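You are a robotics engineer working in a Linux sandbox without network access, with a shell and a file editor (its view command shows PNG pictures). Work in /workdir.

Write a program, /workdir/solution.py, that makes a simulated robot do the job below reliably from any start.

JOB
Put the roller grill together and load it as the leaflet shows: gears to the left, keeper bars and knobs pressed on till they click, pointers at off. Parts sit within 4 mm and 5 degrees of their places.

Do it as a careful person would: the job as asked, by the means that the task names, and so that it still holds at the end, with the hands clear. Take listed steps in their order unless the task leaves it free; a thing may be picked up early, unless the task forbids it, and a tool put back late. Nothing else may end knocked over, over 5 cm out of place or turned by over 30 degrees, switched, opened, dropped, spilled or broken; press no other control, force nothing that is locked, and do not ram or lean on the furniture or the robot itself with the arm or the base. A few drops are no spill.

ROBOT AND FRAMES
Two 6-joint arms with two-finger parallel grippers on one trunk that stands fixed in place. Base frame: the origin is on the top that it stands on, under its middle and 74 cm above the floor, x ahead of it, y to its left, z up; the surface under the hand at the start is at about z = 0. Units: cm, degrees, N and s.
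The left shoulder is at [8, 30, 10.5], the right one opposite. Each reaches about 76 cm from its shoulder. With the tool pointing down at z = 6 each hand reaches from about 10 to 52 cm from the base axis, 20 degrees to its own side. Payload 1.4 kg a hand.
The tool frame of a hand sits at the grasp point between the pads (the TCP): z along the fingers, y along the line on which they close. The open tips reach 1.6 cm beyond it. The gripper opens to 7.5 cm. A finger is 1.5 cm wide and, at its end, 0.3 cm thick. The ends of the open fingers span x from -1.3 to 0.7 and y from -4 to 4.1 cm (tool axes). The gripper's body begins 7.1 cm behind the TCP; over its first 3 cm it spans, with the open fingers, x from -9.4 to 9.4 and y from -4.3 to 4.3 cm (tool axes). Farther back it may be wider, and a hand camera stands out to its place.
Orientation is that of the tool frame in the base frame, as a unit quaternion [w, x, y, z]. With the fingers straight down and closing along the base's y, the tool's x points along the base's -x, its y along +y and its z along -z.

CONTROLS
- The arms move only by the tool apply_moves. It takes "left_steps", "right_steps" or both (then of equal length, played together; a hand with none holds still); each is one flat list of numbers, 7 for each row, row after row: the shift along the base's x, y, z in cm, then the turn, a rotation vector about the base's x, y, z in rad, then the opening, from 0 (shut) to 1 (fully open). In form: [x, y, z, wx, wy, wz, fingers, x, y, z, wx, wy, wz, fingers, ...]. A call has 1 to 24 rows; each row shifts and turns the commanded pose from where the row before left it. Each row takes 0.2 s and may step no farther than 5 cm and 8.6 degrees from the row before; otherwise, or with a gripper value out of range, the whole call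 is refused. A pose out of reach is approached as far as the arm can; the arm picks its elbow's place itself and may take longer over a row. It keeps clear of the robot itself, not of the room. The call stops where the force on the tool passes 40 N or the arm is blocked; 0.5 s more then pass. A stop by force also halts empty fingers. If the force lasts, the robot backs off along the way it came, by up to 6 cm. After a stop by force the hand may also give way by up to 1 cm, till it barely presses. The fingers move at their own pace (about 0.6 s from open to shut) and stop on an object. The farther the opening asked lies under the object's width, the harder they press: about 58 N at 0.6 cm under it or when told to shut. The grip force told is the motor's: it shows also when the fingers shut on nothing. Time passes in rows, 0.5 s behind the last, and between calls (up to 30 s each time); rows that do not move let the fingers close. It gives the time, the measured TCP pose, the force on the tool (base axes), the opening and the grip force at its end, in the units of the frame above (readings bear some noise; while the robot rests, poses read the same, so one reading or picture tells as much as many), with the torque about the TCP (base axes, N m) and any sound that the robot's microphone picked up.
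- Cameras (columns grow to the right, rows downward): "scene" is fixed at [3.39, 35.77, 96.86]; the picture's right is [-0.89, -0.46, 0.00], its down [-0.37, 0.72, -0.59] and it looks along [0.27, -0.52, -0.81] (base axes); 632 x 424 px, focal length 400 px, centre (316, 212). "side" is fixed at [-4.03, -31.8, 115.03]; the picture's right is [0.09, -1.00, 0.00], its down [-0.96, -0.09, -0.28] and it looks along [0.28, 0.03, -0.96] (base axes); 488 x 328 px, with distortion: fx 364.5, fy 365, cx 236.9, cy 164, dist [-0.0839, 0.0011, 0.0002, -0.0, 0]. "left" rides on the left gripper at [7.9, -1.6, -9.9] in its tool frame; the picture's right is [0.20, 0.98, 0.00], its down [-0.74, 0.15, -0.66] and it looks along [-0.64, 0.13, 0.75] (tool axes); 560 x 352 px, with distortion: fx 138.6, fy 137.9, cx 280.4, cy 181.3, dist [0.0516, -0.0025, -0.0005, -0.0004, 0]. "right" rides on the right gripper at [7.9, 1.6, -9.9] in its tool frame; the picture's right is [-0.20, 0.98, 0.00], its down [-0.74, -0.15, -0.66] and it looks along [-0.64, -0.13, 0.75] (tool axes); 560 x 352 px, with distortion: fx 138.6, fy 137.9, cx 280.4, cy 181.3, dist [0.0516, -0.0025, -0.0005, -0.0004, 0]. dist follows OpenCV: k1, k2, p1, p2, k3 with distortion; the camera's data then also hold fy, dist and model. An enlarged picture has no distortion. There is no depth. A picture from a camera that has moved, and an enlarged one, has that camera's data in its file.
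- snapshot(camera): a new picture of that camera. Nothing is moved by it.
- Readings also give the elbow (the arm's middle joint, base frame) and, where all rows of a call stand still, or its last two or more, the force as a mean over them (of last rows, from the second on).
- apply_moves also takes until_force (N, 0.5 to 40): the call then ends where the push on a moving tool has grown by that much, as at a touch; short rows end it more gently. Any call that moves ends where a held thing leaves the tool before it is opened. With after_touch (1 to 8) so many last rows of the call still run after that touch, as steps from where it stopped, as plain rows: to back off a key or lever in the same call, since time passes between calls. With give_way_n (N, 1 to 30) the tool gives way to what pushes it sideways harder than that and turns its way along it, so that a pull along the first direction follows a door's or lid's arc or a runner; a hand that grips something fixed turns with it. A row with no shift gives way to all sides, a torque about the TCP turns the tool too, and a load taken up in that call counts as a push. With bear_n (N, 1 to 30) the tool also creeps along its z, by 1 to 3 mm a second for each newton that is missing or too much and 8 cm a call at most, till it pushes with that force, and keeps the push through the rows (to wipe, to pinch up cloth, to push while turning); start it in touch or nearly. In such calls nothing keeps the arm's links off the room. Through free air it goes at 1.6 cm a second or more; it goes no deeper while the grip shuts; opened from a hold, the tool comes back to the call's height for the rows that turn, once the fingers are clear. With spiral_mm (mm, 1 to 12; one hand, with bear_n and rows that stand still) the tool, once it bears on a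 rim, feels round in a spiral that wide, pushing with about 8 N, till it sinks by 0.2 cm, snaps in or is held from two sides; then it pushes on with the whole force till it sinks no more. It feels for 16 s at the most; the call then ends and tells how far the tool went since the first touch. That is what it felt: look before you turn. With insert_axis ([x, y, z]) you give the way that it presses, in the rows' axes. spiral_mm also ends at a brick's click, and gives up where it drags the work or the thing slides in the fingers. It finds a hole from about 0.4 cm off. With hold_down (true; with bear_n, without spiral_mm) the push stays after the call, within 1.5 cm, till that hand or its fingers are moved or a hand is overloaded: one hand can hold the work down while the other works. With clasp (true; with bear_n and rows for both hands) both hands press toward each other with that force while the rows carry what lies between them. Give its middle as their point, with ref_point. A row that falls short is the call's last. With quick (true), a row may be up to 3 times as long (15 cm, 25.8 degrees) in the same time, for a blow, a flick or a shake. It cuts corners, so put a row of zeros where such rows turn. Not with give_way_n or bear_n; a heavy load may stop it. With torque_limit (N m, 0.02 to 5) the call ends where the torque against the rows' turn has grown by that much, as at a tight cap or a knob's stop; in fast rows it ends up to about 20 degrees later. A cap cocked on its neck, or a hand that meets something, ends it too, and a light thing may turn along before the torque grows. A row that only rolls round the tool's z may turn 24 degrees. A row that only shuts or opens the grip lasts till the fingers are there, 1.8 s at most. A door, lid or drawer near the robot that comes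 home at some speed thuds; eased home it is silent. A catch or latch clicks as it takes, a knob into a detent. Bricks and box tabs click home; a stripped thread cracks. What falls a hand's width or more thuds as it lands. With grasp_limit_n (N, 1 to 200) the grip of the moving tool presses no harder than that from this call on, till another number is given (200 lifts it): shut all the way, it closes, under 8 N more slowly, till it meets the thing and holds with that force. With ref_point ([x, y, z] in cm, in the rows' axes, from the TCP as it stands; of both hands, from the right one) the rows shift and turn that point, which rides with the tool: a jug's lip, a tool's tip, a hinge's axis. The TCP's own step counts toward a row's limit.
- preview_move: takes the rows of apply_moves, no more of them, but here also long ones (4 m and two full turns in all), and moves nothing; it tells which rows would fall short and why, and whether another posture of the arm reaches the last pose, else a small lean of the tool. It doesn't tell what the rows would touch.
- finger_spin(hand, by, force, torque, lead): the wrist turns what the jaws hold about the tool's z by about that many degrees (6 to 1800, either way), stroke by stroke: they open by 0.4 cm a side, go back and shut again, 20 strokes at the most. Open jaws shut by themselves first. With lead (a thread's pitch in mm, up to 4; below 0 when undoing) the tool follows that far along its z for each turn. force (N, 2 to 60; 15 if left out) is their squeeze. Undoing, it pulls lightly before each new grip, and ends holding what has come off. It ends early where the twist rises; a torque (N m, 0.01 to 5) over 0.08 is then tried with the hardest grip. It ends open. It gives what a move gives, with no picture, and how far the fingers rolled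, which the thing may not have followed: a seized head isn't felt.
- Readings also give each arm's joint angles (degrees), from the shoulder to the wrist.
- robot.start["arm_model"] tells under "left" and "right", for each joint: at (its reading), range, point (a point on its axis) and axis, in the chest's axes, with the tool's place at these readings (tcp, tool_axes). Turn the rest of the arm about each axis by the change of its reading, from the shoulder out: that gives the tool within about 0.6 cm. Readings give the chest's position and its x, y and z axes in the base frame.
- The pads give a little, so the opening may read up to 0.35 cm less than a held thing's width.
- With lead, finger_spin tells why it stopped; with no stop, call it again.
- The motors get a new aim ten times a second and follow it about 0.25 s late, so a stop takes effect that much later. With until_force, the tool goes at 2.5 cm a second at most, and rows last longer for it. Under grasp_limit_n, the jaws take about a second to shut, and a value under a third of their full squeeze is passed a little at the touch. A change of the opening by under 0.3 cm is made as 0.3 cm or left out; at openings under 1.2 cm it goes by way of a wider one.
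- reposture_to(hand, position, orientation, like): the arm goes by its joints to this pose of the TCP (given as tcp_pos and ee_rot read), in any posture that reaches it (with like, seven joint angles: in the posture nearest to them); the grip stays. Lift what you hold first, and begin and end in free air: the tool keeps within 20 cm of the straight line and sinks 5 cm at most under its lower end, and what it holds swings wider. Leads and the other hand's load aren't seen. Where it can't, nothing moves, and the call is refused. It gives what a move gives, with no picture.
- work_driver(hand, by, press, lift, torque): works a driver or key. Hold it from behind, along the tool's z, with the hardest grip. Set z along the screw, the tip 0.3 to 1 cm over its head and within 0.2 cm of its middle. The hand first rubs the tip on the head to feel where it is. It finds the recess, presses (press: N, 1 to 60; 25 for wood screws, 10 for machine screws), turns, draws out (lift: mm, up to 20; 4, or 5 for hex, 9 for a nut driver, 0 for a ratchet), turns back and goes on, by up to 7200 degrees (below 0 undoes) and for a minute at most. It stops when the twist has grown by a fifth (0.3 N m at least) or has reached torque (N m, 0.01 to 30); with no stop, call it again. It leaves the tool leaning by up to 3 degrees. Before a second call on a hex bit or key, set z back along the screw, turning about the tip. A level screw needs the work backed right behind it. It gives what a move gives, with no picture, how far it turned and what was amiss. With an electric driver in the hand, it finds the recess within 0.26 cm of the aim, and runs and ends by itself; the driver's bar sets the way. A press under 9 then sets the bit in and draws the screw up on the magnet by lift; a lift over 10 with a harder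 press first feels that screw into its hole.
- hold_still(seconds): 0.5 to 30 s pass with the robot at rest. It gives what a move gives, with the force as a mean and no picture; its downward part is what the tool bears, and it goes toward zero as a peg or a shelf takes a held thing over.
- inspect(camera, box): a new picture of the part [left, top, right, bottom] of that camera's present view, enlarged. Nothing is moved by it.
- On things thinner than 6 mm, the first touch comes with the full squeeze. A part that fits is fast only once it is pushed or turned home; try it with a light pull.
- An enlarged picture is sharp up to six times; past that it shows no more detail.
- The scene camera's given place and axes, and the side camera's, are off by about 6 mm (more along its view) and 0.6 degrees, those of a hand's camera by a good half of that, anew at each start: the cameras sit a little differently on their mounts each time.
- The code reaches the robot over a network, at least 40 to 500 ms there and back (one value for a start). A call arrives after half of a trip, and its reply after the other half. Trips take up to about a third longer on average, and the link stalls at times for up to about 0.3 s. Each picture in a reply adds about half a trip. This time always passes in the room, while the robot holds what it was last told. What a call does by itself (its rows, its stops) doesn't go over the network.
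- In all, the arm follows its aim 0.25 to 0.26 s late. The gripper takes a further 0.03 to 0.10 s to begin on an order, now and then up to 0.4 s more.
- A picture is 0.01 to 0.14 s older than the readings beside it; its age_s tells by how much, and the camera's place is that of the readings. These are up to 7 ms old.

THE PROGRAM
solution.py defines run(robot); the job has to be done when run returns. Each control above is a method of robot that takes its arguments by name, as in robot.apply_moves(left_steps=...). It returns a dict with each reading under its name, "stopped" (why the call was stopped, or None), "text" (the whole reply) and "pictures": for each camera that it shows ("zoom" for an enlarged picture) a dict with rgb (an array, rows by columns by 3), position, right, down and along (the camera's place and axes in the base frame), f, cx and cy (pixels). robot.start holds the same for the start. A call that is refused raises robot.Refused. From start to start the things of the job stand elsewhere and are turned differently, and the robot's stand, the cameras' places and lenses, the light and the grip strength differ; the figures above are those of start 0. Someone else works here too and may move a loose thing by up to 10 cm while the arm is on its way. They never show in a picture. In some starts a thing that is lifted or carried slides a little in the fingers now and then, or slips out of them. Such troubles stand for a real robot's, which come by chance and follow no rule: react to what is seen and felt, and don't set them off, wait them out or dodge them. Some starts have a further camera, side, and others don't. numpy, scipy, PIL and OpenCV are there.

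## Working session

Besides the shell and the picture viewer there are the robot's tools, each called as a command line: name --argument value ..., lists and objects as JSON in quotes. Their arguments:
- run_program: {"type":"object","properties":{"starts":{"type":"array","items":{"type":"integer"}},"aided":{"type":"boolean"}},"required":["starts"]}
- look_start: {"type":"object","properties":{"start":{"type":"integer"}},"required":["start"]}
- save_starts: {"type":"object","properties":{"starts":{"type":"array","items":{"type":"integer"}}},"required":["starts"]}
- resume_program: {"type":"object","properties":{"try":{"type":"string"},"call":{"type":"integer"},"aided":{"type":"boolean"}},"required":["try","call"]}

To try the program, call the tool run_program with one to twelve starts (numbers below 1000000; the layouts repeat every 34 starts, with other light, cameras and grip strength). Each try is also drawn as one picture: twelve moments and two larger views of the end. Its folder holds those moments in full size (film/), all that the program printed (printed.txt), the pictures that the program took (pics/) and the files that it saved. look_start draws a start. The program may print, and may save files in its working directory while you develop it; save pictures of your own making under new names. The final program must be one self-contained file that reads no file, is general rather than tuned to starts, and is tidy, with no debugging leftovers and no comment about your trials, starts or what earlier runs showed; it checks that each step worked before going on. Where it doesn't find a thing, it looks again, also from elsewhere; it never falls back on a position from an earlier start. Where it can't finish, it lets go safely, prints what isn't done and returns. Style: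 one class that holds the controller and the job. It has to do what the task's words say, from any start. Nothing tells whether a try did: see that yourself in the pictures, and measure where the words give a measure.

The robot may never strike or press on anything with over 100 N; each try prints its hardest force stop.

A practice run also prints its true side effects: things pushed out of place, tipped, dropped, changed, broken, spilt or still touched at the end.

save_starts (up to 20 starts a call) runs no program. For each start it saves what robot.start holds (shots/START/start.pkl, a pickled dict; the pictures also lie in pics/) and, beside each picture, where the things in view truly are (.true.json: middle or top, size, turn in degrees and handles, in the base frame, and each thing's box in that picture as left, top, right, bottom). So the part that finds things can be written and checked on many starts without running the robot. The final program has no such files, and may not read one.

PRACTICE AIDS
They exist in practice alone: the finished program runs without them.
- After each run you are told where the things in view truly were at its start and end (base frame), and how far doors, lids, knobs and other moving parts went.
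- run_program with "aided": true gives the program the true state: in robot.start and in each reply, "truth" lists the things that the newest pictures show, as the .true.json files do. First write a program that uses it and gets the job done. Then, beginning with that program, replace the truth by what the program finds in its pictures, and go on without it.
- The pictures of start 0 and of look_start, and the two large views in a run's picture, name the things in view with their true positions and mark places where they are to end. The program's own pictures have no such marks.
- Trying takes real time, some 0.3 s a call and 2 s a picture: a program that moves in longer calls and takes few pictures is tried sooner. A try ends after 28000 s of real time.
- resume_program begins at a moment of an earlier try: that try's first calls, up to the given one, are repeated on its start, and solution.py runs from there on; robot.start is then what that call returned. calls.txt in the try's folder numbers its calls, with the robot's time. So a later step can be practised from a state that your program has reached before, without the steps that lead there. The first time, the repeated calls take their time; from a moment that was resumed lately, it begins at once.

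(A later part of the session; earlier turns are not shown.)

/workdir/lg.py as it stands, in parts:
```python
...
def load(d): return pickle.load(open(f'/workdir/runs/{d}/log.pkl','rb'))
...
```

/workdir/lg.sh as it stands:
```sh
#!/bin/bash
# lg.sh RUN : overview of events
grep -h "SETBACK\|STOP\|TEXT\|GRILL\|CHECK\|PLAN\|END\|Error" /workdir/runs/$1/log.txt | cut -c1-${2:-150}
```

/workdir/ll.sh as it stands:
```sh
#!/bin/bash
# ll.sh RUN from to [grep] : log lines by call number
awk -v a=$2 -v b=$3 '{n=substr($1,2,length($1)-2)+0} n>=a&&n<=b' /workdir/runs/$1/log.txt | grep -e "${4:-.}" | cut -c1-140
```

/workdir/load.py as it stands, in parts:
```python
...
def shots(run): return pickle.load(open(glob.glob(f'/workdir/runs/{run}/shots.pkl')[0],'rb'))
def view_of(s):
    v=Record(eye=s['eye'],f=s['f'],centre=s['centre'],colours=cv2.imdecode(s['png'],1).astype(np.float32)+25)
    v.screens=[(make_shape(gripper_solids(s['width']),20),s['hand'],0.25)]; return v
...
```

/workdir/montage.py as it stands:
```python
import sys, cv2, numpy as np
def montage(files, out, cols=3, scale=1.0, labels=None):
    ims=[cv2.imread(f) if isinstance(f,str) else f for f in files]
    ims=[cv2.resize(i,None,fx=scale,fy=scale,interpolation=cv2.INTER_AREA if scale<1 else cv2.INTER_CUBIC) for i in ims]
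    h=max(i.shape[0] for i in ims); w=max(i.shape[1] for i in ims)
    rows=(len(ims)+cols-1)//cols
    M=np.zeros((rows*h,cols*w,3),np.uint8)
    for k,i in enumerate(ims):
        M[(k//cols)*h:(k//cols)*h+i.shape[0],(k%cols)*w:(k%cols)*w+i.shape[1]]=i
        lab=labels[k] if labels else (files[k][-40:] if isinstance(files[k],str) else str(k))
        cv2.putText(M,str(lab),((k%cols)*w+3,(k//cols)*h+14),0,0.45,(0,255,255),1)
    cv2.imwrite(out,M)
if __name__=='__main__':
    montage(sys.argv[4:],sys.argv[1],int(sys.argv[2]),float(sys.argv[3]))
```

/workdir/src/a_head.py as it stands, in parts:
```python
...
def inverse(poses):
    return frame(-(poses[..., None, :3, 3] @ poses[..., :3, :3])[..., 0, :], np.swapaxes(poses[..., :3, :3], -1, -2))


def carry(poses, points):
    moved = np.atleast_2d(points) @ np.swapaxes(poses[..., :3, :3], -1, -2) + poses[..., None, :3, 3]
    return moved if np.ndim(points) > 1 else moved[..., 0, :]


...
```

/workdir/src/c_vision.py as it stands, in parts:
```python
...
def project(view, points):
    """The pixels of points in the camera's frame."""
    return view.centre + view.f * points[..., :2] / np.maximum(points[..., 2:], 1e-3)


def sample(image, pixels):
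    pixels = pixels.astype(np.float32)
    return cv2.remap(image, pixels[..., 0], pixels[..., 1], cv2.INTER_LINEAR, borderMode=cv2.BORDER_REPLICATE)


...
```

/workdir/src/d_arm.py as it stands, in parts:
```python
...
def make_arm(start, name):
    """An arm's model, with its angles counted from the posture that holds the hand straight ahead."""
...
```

run_program --starts '[1,9]'

```text
start 1: the program ran to its end; ended at 128 s after 54 calls; force stops 0; side effects: none; picture: runs/027_start1/film.png
truly, at the start (base frame, cm): roller grill middle [34.4, 1.0, 5.6], turned -96.0 degrees; drip pan middle [33.0, -26.1, 1.2], turned -87.0 degrees; steel roller middle [22.0, 38.0, 1.4], turned 76.0 degrees; steel roller middle [31.1, 32.4, 2.7], turned -88.0 degrees; steel roller middle [35.9, 32.6, 2.7], turned -88.0 degrees; steel roller middle [40.7, 32.8, 2.7], turned -88.0 degrees; steel roller middle [45.5, 33.0, 2.7], turned -88.0 degrees; bratwurst middle [53.9, -22.4, 2.1], turned -5.0 degrees; bratwurst middle [53.5, -26.8, 2.1], turned -5.0 degrees; bratwurst middle [54.3, -46.6, 1.1], turned 179.0 degrees; bratwurst middle [27.0, -51.9, 1.1], turned -22.0 degrees; keeper bar middle [33.6, -39.9, 0.7], turned -93.0 degrees; dial knob middle [55.8, 35.0, 1.0], turned -147.0 degrees; keeper bar middle [32.5, -44.4, 0.7], turned -90.0 degrees; dial knob middle [63.5, 35.8, 1.0], turned 92.0 degrees; roller rest middle [35.9, 32.6, 1.4], turned -88.0 degrees
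truly, at the end (base frame, cm): roller grill middle [34.4, 1.0, 5.6], turned -96.0 degrees; drip pan middle [33.0, -26.1, 1.2], turned -87.0 degrees; steel roller middle [22.0, 38.0, 1.4], turned 76.0 degrees; steel roller middle [31.1, 32.4, 2.7], turned -88.0 degrees; steel roller middle [35.9, 32.6, 2.7], turned -88.0 degrees; steel roller middle [40.7, 32.8, 2.7], turned -88.0 degrees; steel roller middle [45.5, 33.0, 2.7], turned -88.0 degrees; bratwurst middle [53.9, -22.4, 2.1], turned -5.0 degrees; bratwurst middle [53.5, -26.8, 2.1], turned -5.0 degrees; bratwurst middle [54.3, -46.6, 1.1], turned 179.0 degrees; bratwurst middle [27.0, -51.9, 1.1], turned -22.0 degrees; keeper bar middle [33.6, -39.9, 0.7], turned -93.0 degrees; dial knob middle [55.8, 35.0, 1.0], turned -147.0 degrees; keeper bar middle [32.5, -44.4, 0.7], turned -90.0 degrees; dial knob middle [63.5, 35.8, 1.0], turned 92.0 degrees; leaflet middle [62.2, 4.0, 13.3], turned -90.0 degrees

start 9: the program ran to its end; ended at 153 s after 55 calls; force stops 0; side effects: none; picture: runs/027_start9/film.png
truly, at the start (base frame, cm): roller grill middle [34.6, -3.8, 5.6], turned -98.0 degrees; drip pan middle [29.7, -32.3, 1.2], turned -89.0 degrees; steel roller middle [15.0, 29.6, 1.4], turned -98.0 degrees; steel roller middle [28.2, 25.9, 2.7], turned -94.0 degrees; steel roller middle [33.0, 25.5, 2.7], turned -94.0 degrees; steel roller middle [37.8, 25.2, 2.7], turned -94.0 degrees; steel roller middle [42.5, 24.8, 2.7], turned -94.0 degrees; bratwurst middle [49.4, -28.7, 2.1], turned 9.0 degrees; bratwurst middle [50.6, -55.3, 1.1], turned 165.0 degrees; bratwurst middle [50.7, -37.4, 2.1], turned 9.0 degrees; bratwurst middle [54.9, -48.4, 1.1], turned -153.0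 degrees; keeper bar middle [29.5, -46.2, 0.7], turned -84.0 degrees; dial knob middle [54.1, 31.8, 1.0], turned -117.0 degrees; keeper bar middle [8.5, -52.6, 0.7], turned 54.0 degrees; dial knob middle [60.7, 38.3, 1.0], turned -22.0 degrees; roller rest middle [33.0, 25.5, 1.4], turned -94.0 degrees
truly, at the end (base frame, cm): roller grill middle [34.6, -3.8, 5.6], turned -98.0 degrees; drip pan middle [29.7, -32.3, 1.2], turned -89.0 degrees; steel roller middle [15.0, 29.6, 1.4], turned -98.0 degrees; steel roller middle [28.2, 25.9, 2.7], turned -94.0 degrees; steel roller middle [33.0, 25.5, 2.7], turned -94.0 degrees; steel roller middle [37.8, 25.2, 2.7], turned -94.0 degrees; steel roller middle [42.5, 24.8, 2.7], turned -94.0 degrees; bratwurst middle [49.4, -28.7, 2.1], turned 9.0 degrees; bratwurst middle [50.6, -55.3, 1.1], turned 165.0 degrees; bratwurst middle [50.7, -37.4, 2.1], turned 9.0 degrees; bratwurst middle [54.9, -48.4, 1.1], turned -153.0 degrees; keeper bar middle [29.5, -46.2, 0.7], turned -84.0 degrees; dial knob middle [54.1, 31.8, 1.0], turned -117.0 degrees; keeper bar middle [8.5, -52.6, 0.7], turned 54.0 degrees; dial knob middle [60.7, 38.3, 1.0], turned -22.0 degrees; leaflet middle [58.4, -2.0, 13.3], turned -90.0 degrees
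```

```bash
cd /workdir && python - <<'E'
exec(open('load.py').read())
ims=[]
for r in ('027_start1','027_start9'):
  for s in shots(r):
    if s['tag']=='leaf':
        v=view_of(s); x,z=s['xz']; g=np.arange(-5,5,0.02)
        P=np.dstack([*np.meshgrid(x+g,[0]*1)]) if 0 else None
        xs,zs=np.meshgrid(x+g,z-g)
        P=carry(s['L'],np.c_[xs.ravel(),0*xs.ravel(),zs.ravel()])
        px=project(v,carry(inverse(v.eye),P)).reshape(xs.shape+(2,))
        im=sample(v.colours-25,px); im=np.clip(im*220/np.percentile(im,95),0,255).astype(np.uint8)[:,:,::-1]
        ims.append(np.ascontiguousarray(im))
print(len(ims)); pickle.dump(ims,open('leafims.pkl','wb'))
montage(ims,'m.png',4,0.9,[str(i) for i in range(len(ims))])
E
```

```text
8
```

View /workdir/m.png

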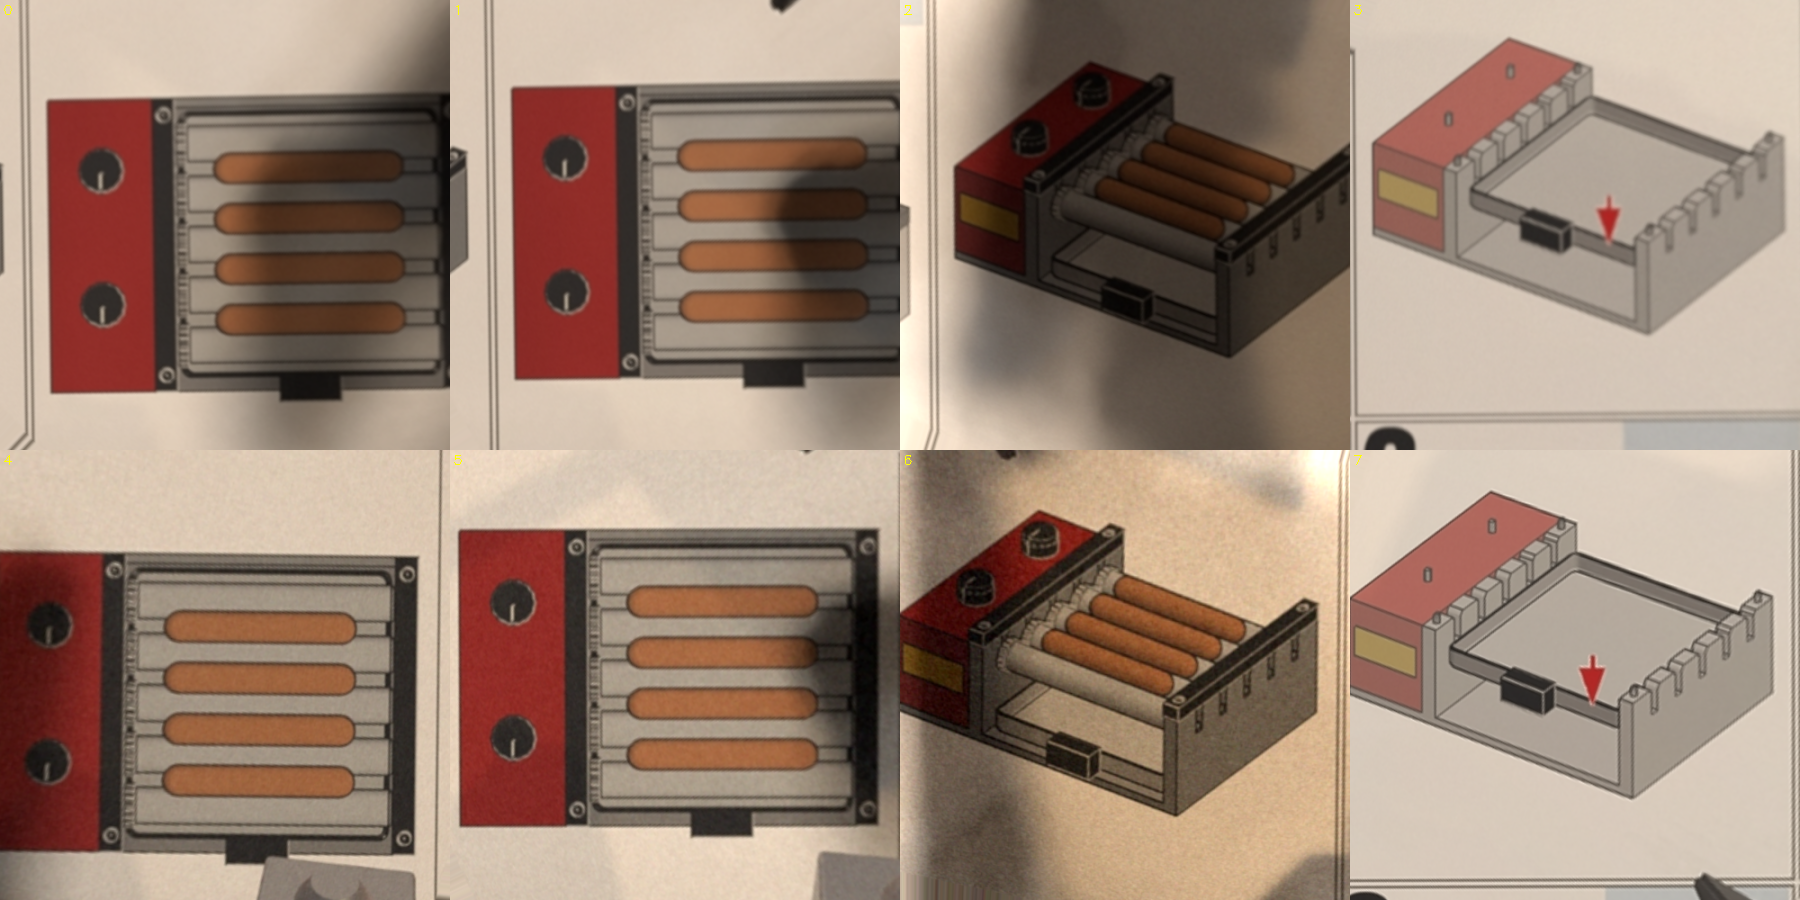

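```bash
cd /workdir
grep -h "TEXT\|STOP" runs/02[345]_*/log.txt | sed 's/^\[[0-9]*\] //' | cut -c1-150 | sed 's/[0-9.]\+/N/g' | sort | uniq -c | sort -rn | head -20; ./lg.sh 023_start1 130 | head -50
```

```text
     12 TEXT left hand out of reach, approached as far as the arm can: row N (row N: joint N at its end (N is at the shoulder); short by N cm
      7 TEXT right hand out of reach, approached as far as the arm can: row N (row N: joint N at its end (N is at the shoulder); short by N c
      4 TEXT right hand out of reach, approached as far as the arm can: row N (row N: the arm would meet the other arm; short by N cm and N
      4 TEXT heard: snap
      3 STOP stopped in row N (right hand): the held thing left the tool; the commanded pose is now the measured one
      2 TEXT right hand out of reach, approached as far as the arm can: row N (row N: the arm can't take that pose from this posture; short by 
      2 TEXT left hand out of reach, approached as far as the arm can: row N (row N: joint N at its end (N is at the shoulder); short by N 
      1 TEXT left hand out of reach, approached as far as the arm can: row N (row N: the arm can't take that pose from this posture; short by N
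      1 TEXT heard: pop
      1 STOP stopped in row N (left hand): the force on the tool passed its limit at N N (the readings are from after the stop); the commanded
[38] GRILL [35.1 0.7 -0 -97]
[64] PLAN drip pan right 1.08 [33.2 -26.7 0.7 -87]
[115] SETBACK in mount : the grill isn't where it was seen @ mount line_up sight_seat sight_seat sight_grill
[120] GRILL moved [0.14 0.22 -0.15 0.1 -0.6 -0.2]
[120] SETBACK in mount : the hand can't get the drip pan to its place @ mount
[122] GRILL moved [-0.16 -0.01 0 0 0 0.3]
[122] SETBACK in mount : the hand can't get the drip pan to its place @ mount
[126] GRILL moved [0.18 -0.08 0 0 0 -0.2]
[126] SETBACK in bring : the hand can't get the drip pan to its place @ mount mount
[141] GRILL moved [0.13 -0.03 0 0 0 -0.3]
[145] PLAN drip pan right 0.76 [29.1 -25.8 1.3 -96]
[156] STOP stopped in row 7 (right hand): the held thing left the tool; the commanded pose is now the measured one
[156] SETBACK in bring : the drip pan slipped out of the fingers @ pick lift drive send
[163] GRILL moved [-0.12 0.03 0 0 0 0.1]
[167] PLAN drip pan right 4.08 [28.9 -25.7 0.7 -95]
[170] SETBACK in bring : the drip pan isn't where it was seen @ approach sight_loose sight_loose
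[174] GRILL moved [-0.05 -0.1 0 0 0 0.3]
[195] PLAN drip pan right 3.68 [21.6 -24 1 -95]
[251] SETBACK in mount : the drip pan doesn't lie in the fingers as it should @ mount line_up sight_seat sight_seat sight_load
[256] GRILL moved [-0.3 -0.07 -0.05 0.3 -0.3 -0.2]
[315] SETBACK in mount : the drip pan doesn't lie in the fingers as it should @ mount line_up sight_seat sight_seat sight_load
[321] GRILL moved [-0.27 0.1 -0.07 0.1 -0.5 0.1]
[371] SETBACK in mount : the drip pan doesn't lie in the fingers as it should @ mount line_up sight_seat sight_seat sight_load
[376] GRILL moved [-0.34 0.11 0.06 0.3 0 -0.1]
[376] SETBACK in bring : the drip pan doesn't lie in the fingers as it should @ mount mount line_up sight_seat sight_seat sight_lo
[389] GRILL moved [0.08 -0.12 0 0 0 -0.1]
[410] PLAN drip pan right 3.89 [26.1 -25.9 1.2 -95]
[423] STOP stopped in row 7 (right hand): the held thing left the tool; the commanded pose is now the measured one
[423] SETBACK in mount : the drip pan slipped out of the fingers @ mount hover travel drive send
[430] GRILL moved [-0.15 -0.03 0 0 0 0.3]
[430] SETBACK in bring : the drip pan slipped out of the fingers @ 
[433] GRILL moved [0.1 0.04 0 0 0 -0.2]
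[464] PLAN drip pan right 2.49 [32.6 -27.1 0.8 -95]
[475] STOP stopped in row 7 (right hand): the held thing left the tool; the commanded pose is now the measured one
[475] SETBACK in bring : the drip pan slipped out of the fingers @ pick lift drive send
[484] GRILL moved [-0.3 0.16 0 0 0 0.5]
[516] PLAN drip pan right 4.32 [32.1 -26.8 0.7 -94]
[591] CHECK drip pan [-0.35 0.21 -0.01 0.6 0 0.2]
[591] SETBACK in check : the drip pan doesn't sit in its place @ check_seat check_seat
[594] CHECK drip pan [-0.18 -0.18 0.18 0.1 -0.4 0.2]
[594] SETBACK in check : the drip pan doesn't sit in its place @ check_seat check_seat
[597] CHECK drip pan [-0.14 0.17 0.01 1.7 -0.3 -0.5]
[597] PLAN roller left 4.29 [31.3 32.6 2.7 -87] relay [14 6 1.4 -107]
[625] PLAN roller left 0.80 [12.5 5.6 1.7 -111]
[681] SETBACK in mount : the roller can't be lined up @ mount line_up
[688] GRILL moved [0.03 -0.01 -0 0.2 0.2 0.1]
[688] SETBACK in mount : the hand can't get the roller to its place @ mount
[690] GRILL moved [0.43 -0.05 0 0 0 -0.7]
[690] SETBACK in mount : the hand can't get the roller to its place @ mount
[692] GRILL moved [0.01 0.07 0 0 0 -0.2]
```

```bash
cd /workdir && ./ll.sh 023_start1 145 170; ./ll.sh 023_start1 410 423;  ./ll.sh 023_start1 464 476; grep -h "fingers 0" runs/023_start*/log.txt | cut -c1-40 | paste - - - - | head -12
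```

```text
[145] survey v40 [26 -54 0] missing [0, 0, 0, 0, 0, 0, 0]
[145] FOUND brat[26.4 -52.7 1.1 157]0.86 brat[54.6 -47.3 1 -1]0.85 brat[53.9 -27.5 1.2 175]0.84 keep[32.7 -45.1 0.6 90]0.84 keep[33.4 -40.8 
[145] PLAN drip pan right 0.76 [29.1 -25.8 1.3 -96]
[148]  v41 first [0.75] [-0.13 0.17 -0.34 0 0 -0.2]
[149]   steer 1/0.4 [0.01 0.04 0.13 -0.6 0.1 -0.1] z 5.24 F [-0 0 2]
[150]  v42 drip p 0.77/0.92 [0.12 -0.13 -0 -0.6 0.4 -0.4]
[151]   steer 1/0.2 [0 0.01 -0.06 -0.3 0.3 -0.2] z 3.68 F [-0 -1 1]
[154]   steer 3/0.15 [0.22 0.28 -0.09 -1.1 0.6 0.3] z 1.95 F [-4 1 13]
[155]   fingers 0.00 -> 2.07 54.30
[156] STOP stopped in row 7 (right hand): the held thing left the tool; the commanded pose is now the measured one
[156] SETBACK in bring : the drip pan slipped out of the fingers @ pick lift drive send
[157]   fingers 1.00 -> 1.00 0.10
[163]  v43 grill 0.77/0.73 [-0.11 -0.03 0.07 -0.2 -0 0.1]
[163] GRILL moved [-0.12 0.03 0 0 0 0.1]
[167] survey v44 [29 -26 0] missing [0, 0, 0, 0, 0, 0, 0]
[167] FOUND brat[26.4 -52.7 1.1 157]0.86 drip[28.9 -25.7 0.7 -95]0.85 brat[54.6 -47.3 1 -1]0.85 brat[53.9 -27.5 1.2 175]0.84 keep[32.7 -45.1
[167] PLAN drip pan right 4.08 [28.9 -25.7 0.7 -95]
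[170]  v45 first [] [0 0 0 0 0 0]
[170] SETBACK in bring : the drip pan isn't where it was seen @ approach sight_loose sight_loose
[410] survey v94 [54 42 0] missing [0, 0, 0, 0, 0, 0, 0]
[410] FOUND brat[26.4 -52.7 1.1 157]0.86 brat[54.6 -47.3 1.1 -1]0.85 drip[26.1 -25.9 1.2 -95]0.84 brat[53.8 -27.5 2 175]0.84 keep[32.5 -45.4
[410] PLAN drip pan right 3.89 [26.1 -25.9 1.2 -95]
[415]  v95 first [0.81] [-0.16 -0.08 -0.19 0 0 0.3]
[416]   steer 1/0.4 [-0.11 -0.12 -0.2 -0 -0 -0.3] z 5.78 F [0 0 2]
[417]  v96 drip p 0.82/0.91 [0.01 0.2 -0.05 -0.4 -0 0.6]
[418]   steer 1/0.2 [-0.03 0.01 -0.04 0.1 -0 0.1] z 3.81 F [1 -0 1]
[419]   steer 1/0.15 [-0.03 0.08 0.09 0.3 -0.1 0.1] z 1.94 F [0 -0 1]
[420]   fingers 0.00 -> 0.26 53.90
[422]  v97 drip p 0.83/0.71 [0.13 0.09 0.1 0.9 0.3 -0.4]
[422] MOUNT
[423] STOP stopped in row 7 (right hand): the held thing left the tool; the commanded pose is now the measured one
[423] SETBACK in mount : the drip pan slipped out of the fingers @ mount hover travel drive send
[464] survey v107 [54 42 0] missing [0, 0, 0, 0, 0, 0, 0]
[464] FOUND brat[26.4 -52.7 1.1 157]0.86 brat[54.6 -47.3 1.1 -1]0.85 drip[32.6 -27.1 0.8 -95]0.85 brat[53.8 -27.5 2 175]0.84 keep[32.5 -45.4
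[464] PLAN drip pan right 2.49 [32.6 -27.1 0.8 -95]
[469]  v108 first [0.78] [-0.21 -0.1 0.2 0 0 0]
[470]   steer 1/0.4 [-0.02 0.04 0.25 -0.8 -0.1 0.4] z 5.28 F [0 -0 2]
[471]  v109 drip p 0.77/0.92 [-0.02 -0.05 0.1 -0.3 -0.1 0]
[472]   steer 1/0.2 [0.17 -0.08 -0.04 0.3 0.1 -0] z 3.84 F [2 0 0]
[473]   steer 1/0.15 [-0.04 0.1 0.01 -0.3 -0.1 0.2] z 2.12 F [-0 -1 3]
[474]   fingers 0.00 -> 2.07 53.60
[475] STOP stopped in row 7 (right hand): the held thing left the tool; the commanded pose is now the measured one
[475] SETBACK in bring : the drip pan slipped out of the fingers @ pick lift drive send
[476]   fingers 1.00 -> 1.00 0.10
[73]   fingers 0.00 -> 2.07 53.40	[155]   fingers 0.00 -> 2.07 54.30	[207]   fingers 0.00 -> 0.26 53.20	[420]   fingers 0.00 -> 0.26 53.90
[474]   fingers 0.00 -> 2.07 53.60	[530]   fingers 0.00 -> 2.07 54.20	[614]   fingers 0.00 -> 2.52 54.40	[639]   fingers 0.00 -> 2.52 54.40
[726]   fingers 0.00 -> 2.52 54.50	[772]   fingers 0.00 -> 2.52 54.00	[797]   fingers 0.00 -> 2.52 54.10	[883]   fingers 0.00 -> 2.52 54.30
[971]   fingers 0.00 -> 2.52 53.90	[1017]   fingers 0.00 -> 2.52 53.50	[1106]   fingers 0.00 -> 2.52 54.30	[1179]   fingers 0.00 -> 2.52 54.10
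[1203]   fingers 0.00 -> 2.52 54.30	[1291]   fingers 0.00 -> 2.52 54.20	[1481]   fingers 0.00 -> 2.52 54.00	[1506]   fingers 0.00 -> 2.52 54.80
[1734]   fingers 0.00 -> 0.00 37.00	[1793]   fingers 0.00 -> 2.44 54.20	[1886]   fingers 0.00 -> 2.52 54.20	[2040]   fingers 0.00 -> 2.52 54.20
[95]   fingers 0.00 -> 0.26 53.50	[367]   fingers 0.00 -> 2.07 53.00	[449]   fingers 0.00 -> 2.51 52.90	[487]   fingers 0.00 -> 2.51 53.00
[562]   fingers 0.00 -> 2.51 52.90	[603]   fingers 0.00 -> 2.51 53.20	[679]   fingers 0.00 -> 2.51 53.00	[711]   fingers 0.00 -> 1.52 53.10
[752]   fingers 0.00 -> 1.50 53.30	[815]   fingers 0.00 -> 2.99 53.00	[853]   fingers 0.00 -> 3.08 53.60	[891]   fingers 0.00 -> 2.05 6.70
[923]   fingers 0.00 -> 2.11 3.40	[987]   fingers 0.00 -> 2.07 6.50	[1026]   fingers 0.00 -> 2.07 6.40	[1077]   fingers 0.00 -> 2.11 3.50
[1140]   fingers 0.00 -> 2.07 6.70	[1221]   fingers 0.00 -> 2.11 3.50	[1295]   fingers 0.00 -> 2.07 7.20	[1356]   fingers 0.00 -> 2.11 2.20
[1391]   fingers 0.00 -> 2.07 6.60	[1467]   fingers 0.00 -> 2.11 2.80	[1519]   fingers 0.00 -> 2.07 7.00	[1600]   fingers 0.00 -> 2.11 2.90
```

```bash
cd /workdir && grep -h "TEXT" runs/023_start{1,9,3}/log.txt | grep "out of" | sed 's/hand out of reach, approached as far as the arm can//; s/(1 is at the shoulder)//' | cut -c1-110; python - <<'E'
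import pickle,numpy as np
s=pickle.load(open('/workdir/shots/1/start.pkl','rb'))
print(np.round(s['arm_model']['left']['range'],1).tolist())
exec(open('/workdir/load.py').read())
a=make_arm(s,'left'); print(np.degrees(a.limits),a.signs)
E
```

```text
[1678] TEXT left : row 1 (row 1: the arm can't take that pose from this posture; short by 0
[1780] TEXT left : row 19 (row 19: joint 4 at its end ; short by 0.9 
[1816] TEXT left : row 1 (row 1: joint 4 at its end ; short by 0.9 cm
[1817] TEXT left : row 1 (row 1: joint 4 at its end ; short by 0.8 cm
[1818] TEXT left : row 1 (row 1: joint 4 at its end ; short by 1.2 cm
[1819] TEXT left : row 1 (row 1: joint 4 at its end ; short by 1.2 cm
[1820] TEXT left : row 1 (row 1: joint 4 at its end ; short by 1.5 cm
[1821] TEXT left : row 1 (row 1: joint 4 at its end ; short by 1.7 cm
[1822] TEXT left : row 1 (row 1: joint 4 at its end ; short by 1.7 cm
[1824] TEXT left : row 1 (row 1: joint 4 at its end ; short by 1.5 cm
[1825] TEXT left : row 3 (row 3: joint 4 at its end ; short by 0.8 cm
[1826] TEXT left : row 2 (row 2: joint 4 at its end ; short by 0.8 cm
[1827] TEXT left : row 2 (row 2: joint 4 at its end ; short by 1.8 cm
[1829] TEXT left : row 1 (row 1: joint 4 at its end ; short by 2.0 cm
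[395] TEXT left : row 16 (row 16: joint 4 at its end ; short by 1.0 
[696] TEXT right : row 17 (row 17: the arm would meet the other arm; short by 1.5 cm and 1
[697] TEXT right : row 1 (row 1: the arm would meet the other arm; short by 1.0 cm and 1.0
[698] TEXT right : row 1 (row 1: the arm would meet the other arm; short by 0.5 cm and 0.0
[700] TEXT right : row 1 (row 1: the arm would meet the other arm; short by 2.7 cm and 3.0
[712] TEXT right : row 2 (row 2: the arm can't take that pose from this posture; short by 
[717] TEXT right : row 7 (row 7: the arm can't take that pose from this posture; short by 
[727] TEXT right : row 3 (row 3: joint 4 at its end ; short by 1.1 c
[737] TEXT right : row 1 (row 1: joint 4 at its end ; short by 3.2 c
[746] TEXT right : row 3 (row 3: joint 4 at its end ; short by 0.9 c
[750] TEXT right : row 2 (row 2: joint 4 at its end ; short by 2.2 c
[751] TEXT right : row 3 (row 3: joint 4 at its end ; short by 2.1 c
[752] TEXT right : row 5 (row 5: joint 4 at its end ; short by 0.7 c
[757] TEXT right : row 1 (row 1: joint 4 at its end ; short by 2.2 c
[[-148.0, 173.0], [-88.0, 118.0], [0.0, 0.0], [2.0, 175.0], [-88.0, 88.0], [2.0, 178.0], [-118.0, 118.0]]
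[[-173.  -88.  -62.  -88.  -88. -118.]
 [ 148.  118.   85.   88.   88.  118.]] [-1.  1.  1.  1.  1. -1.]
```

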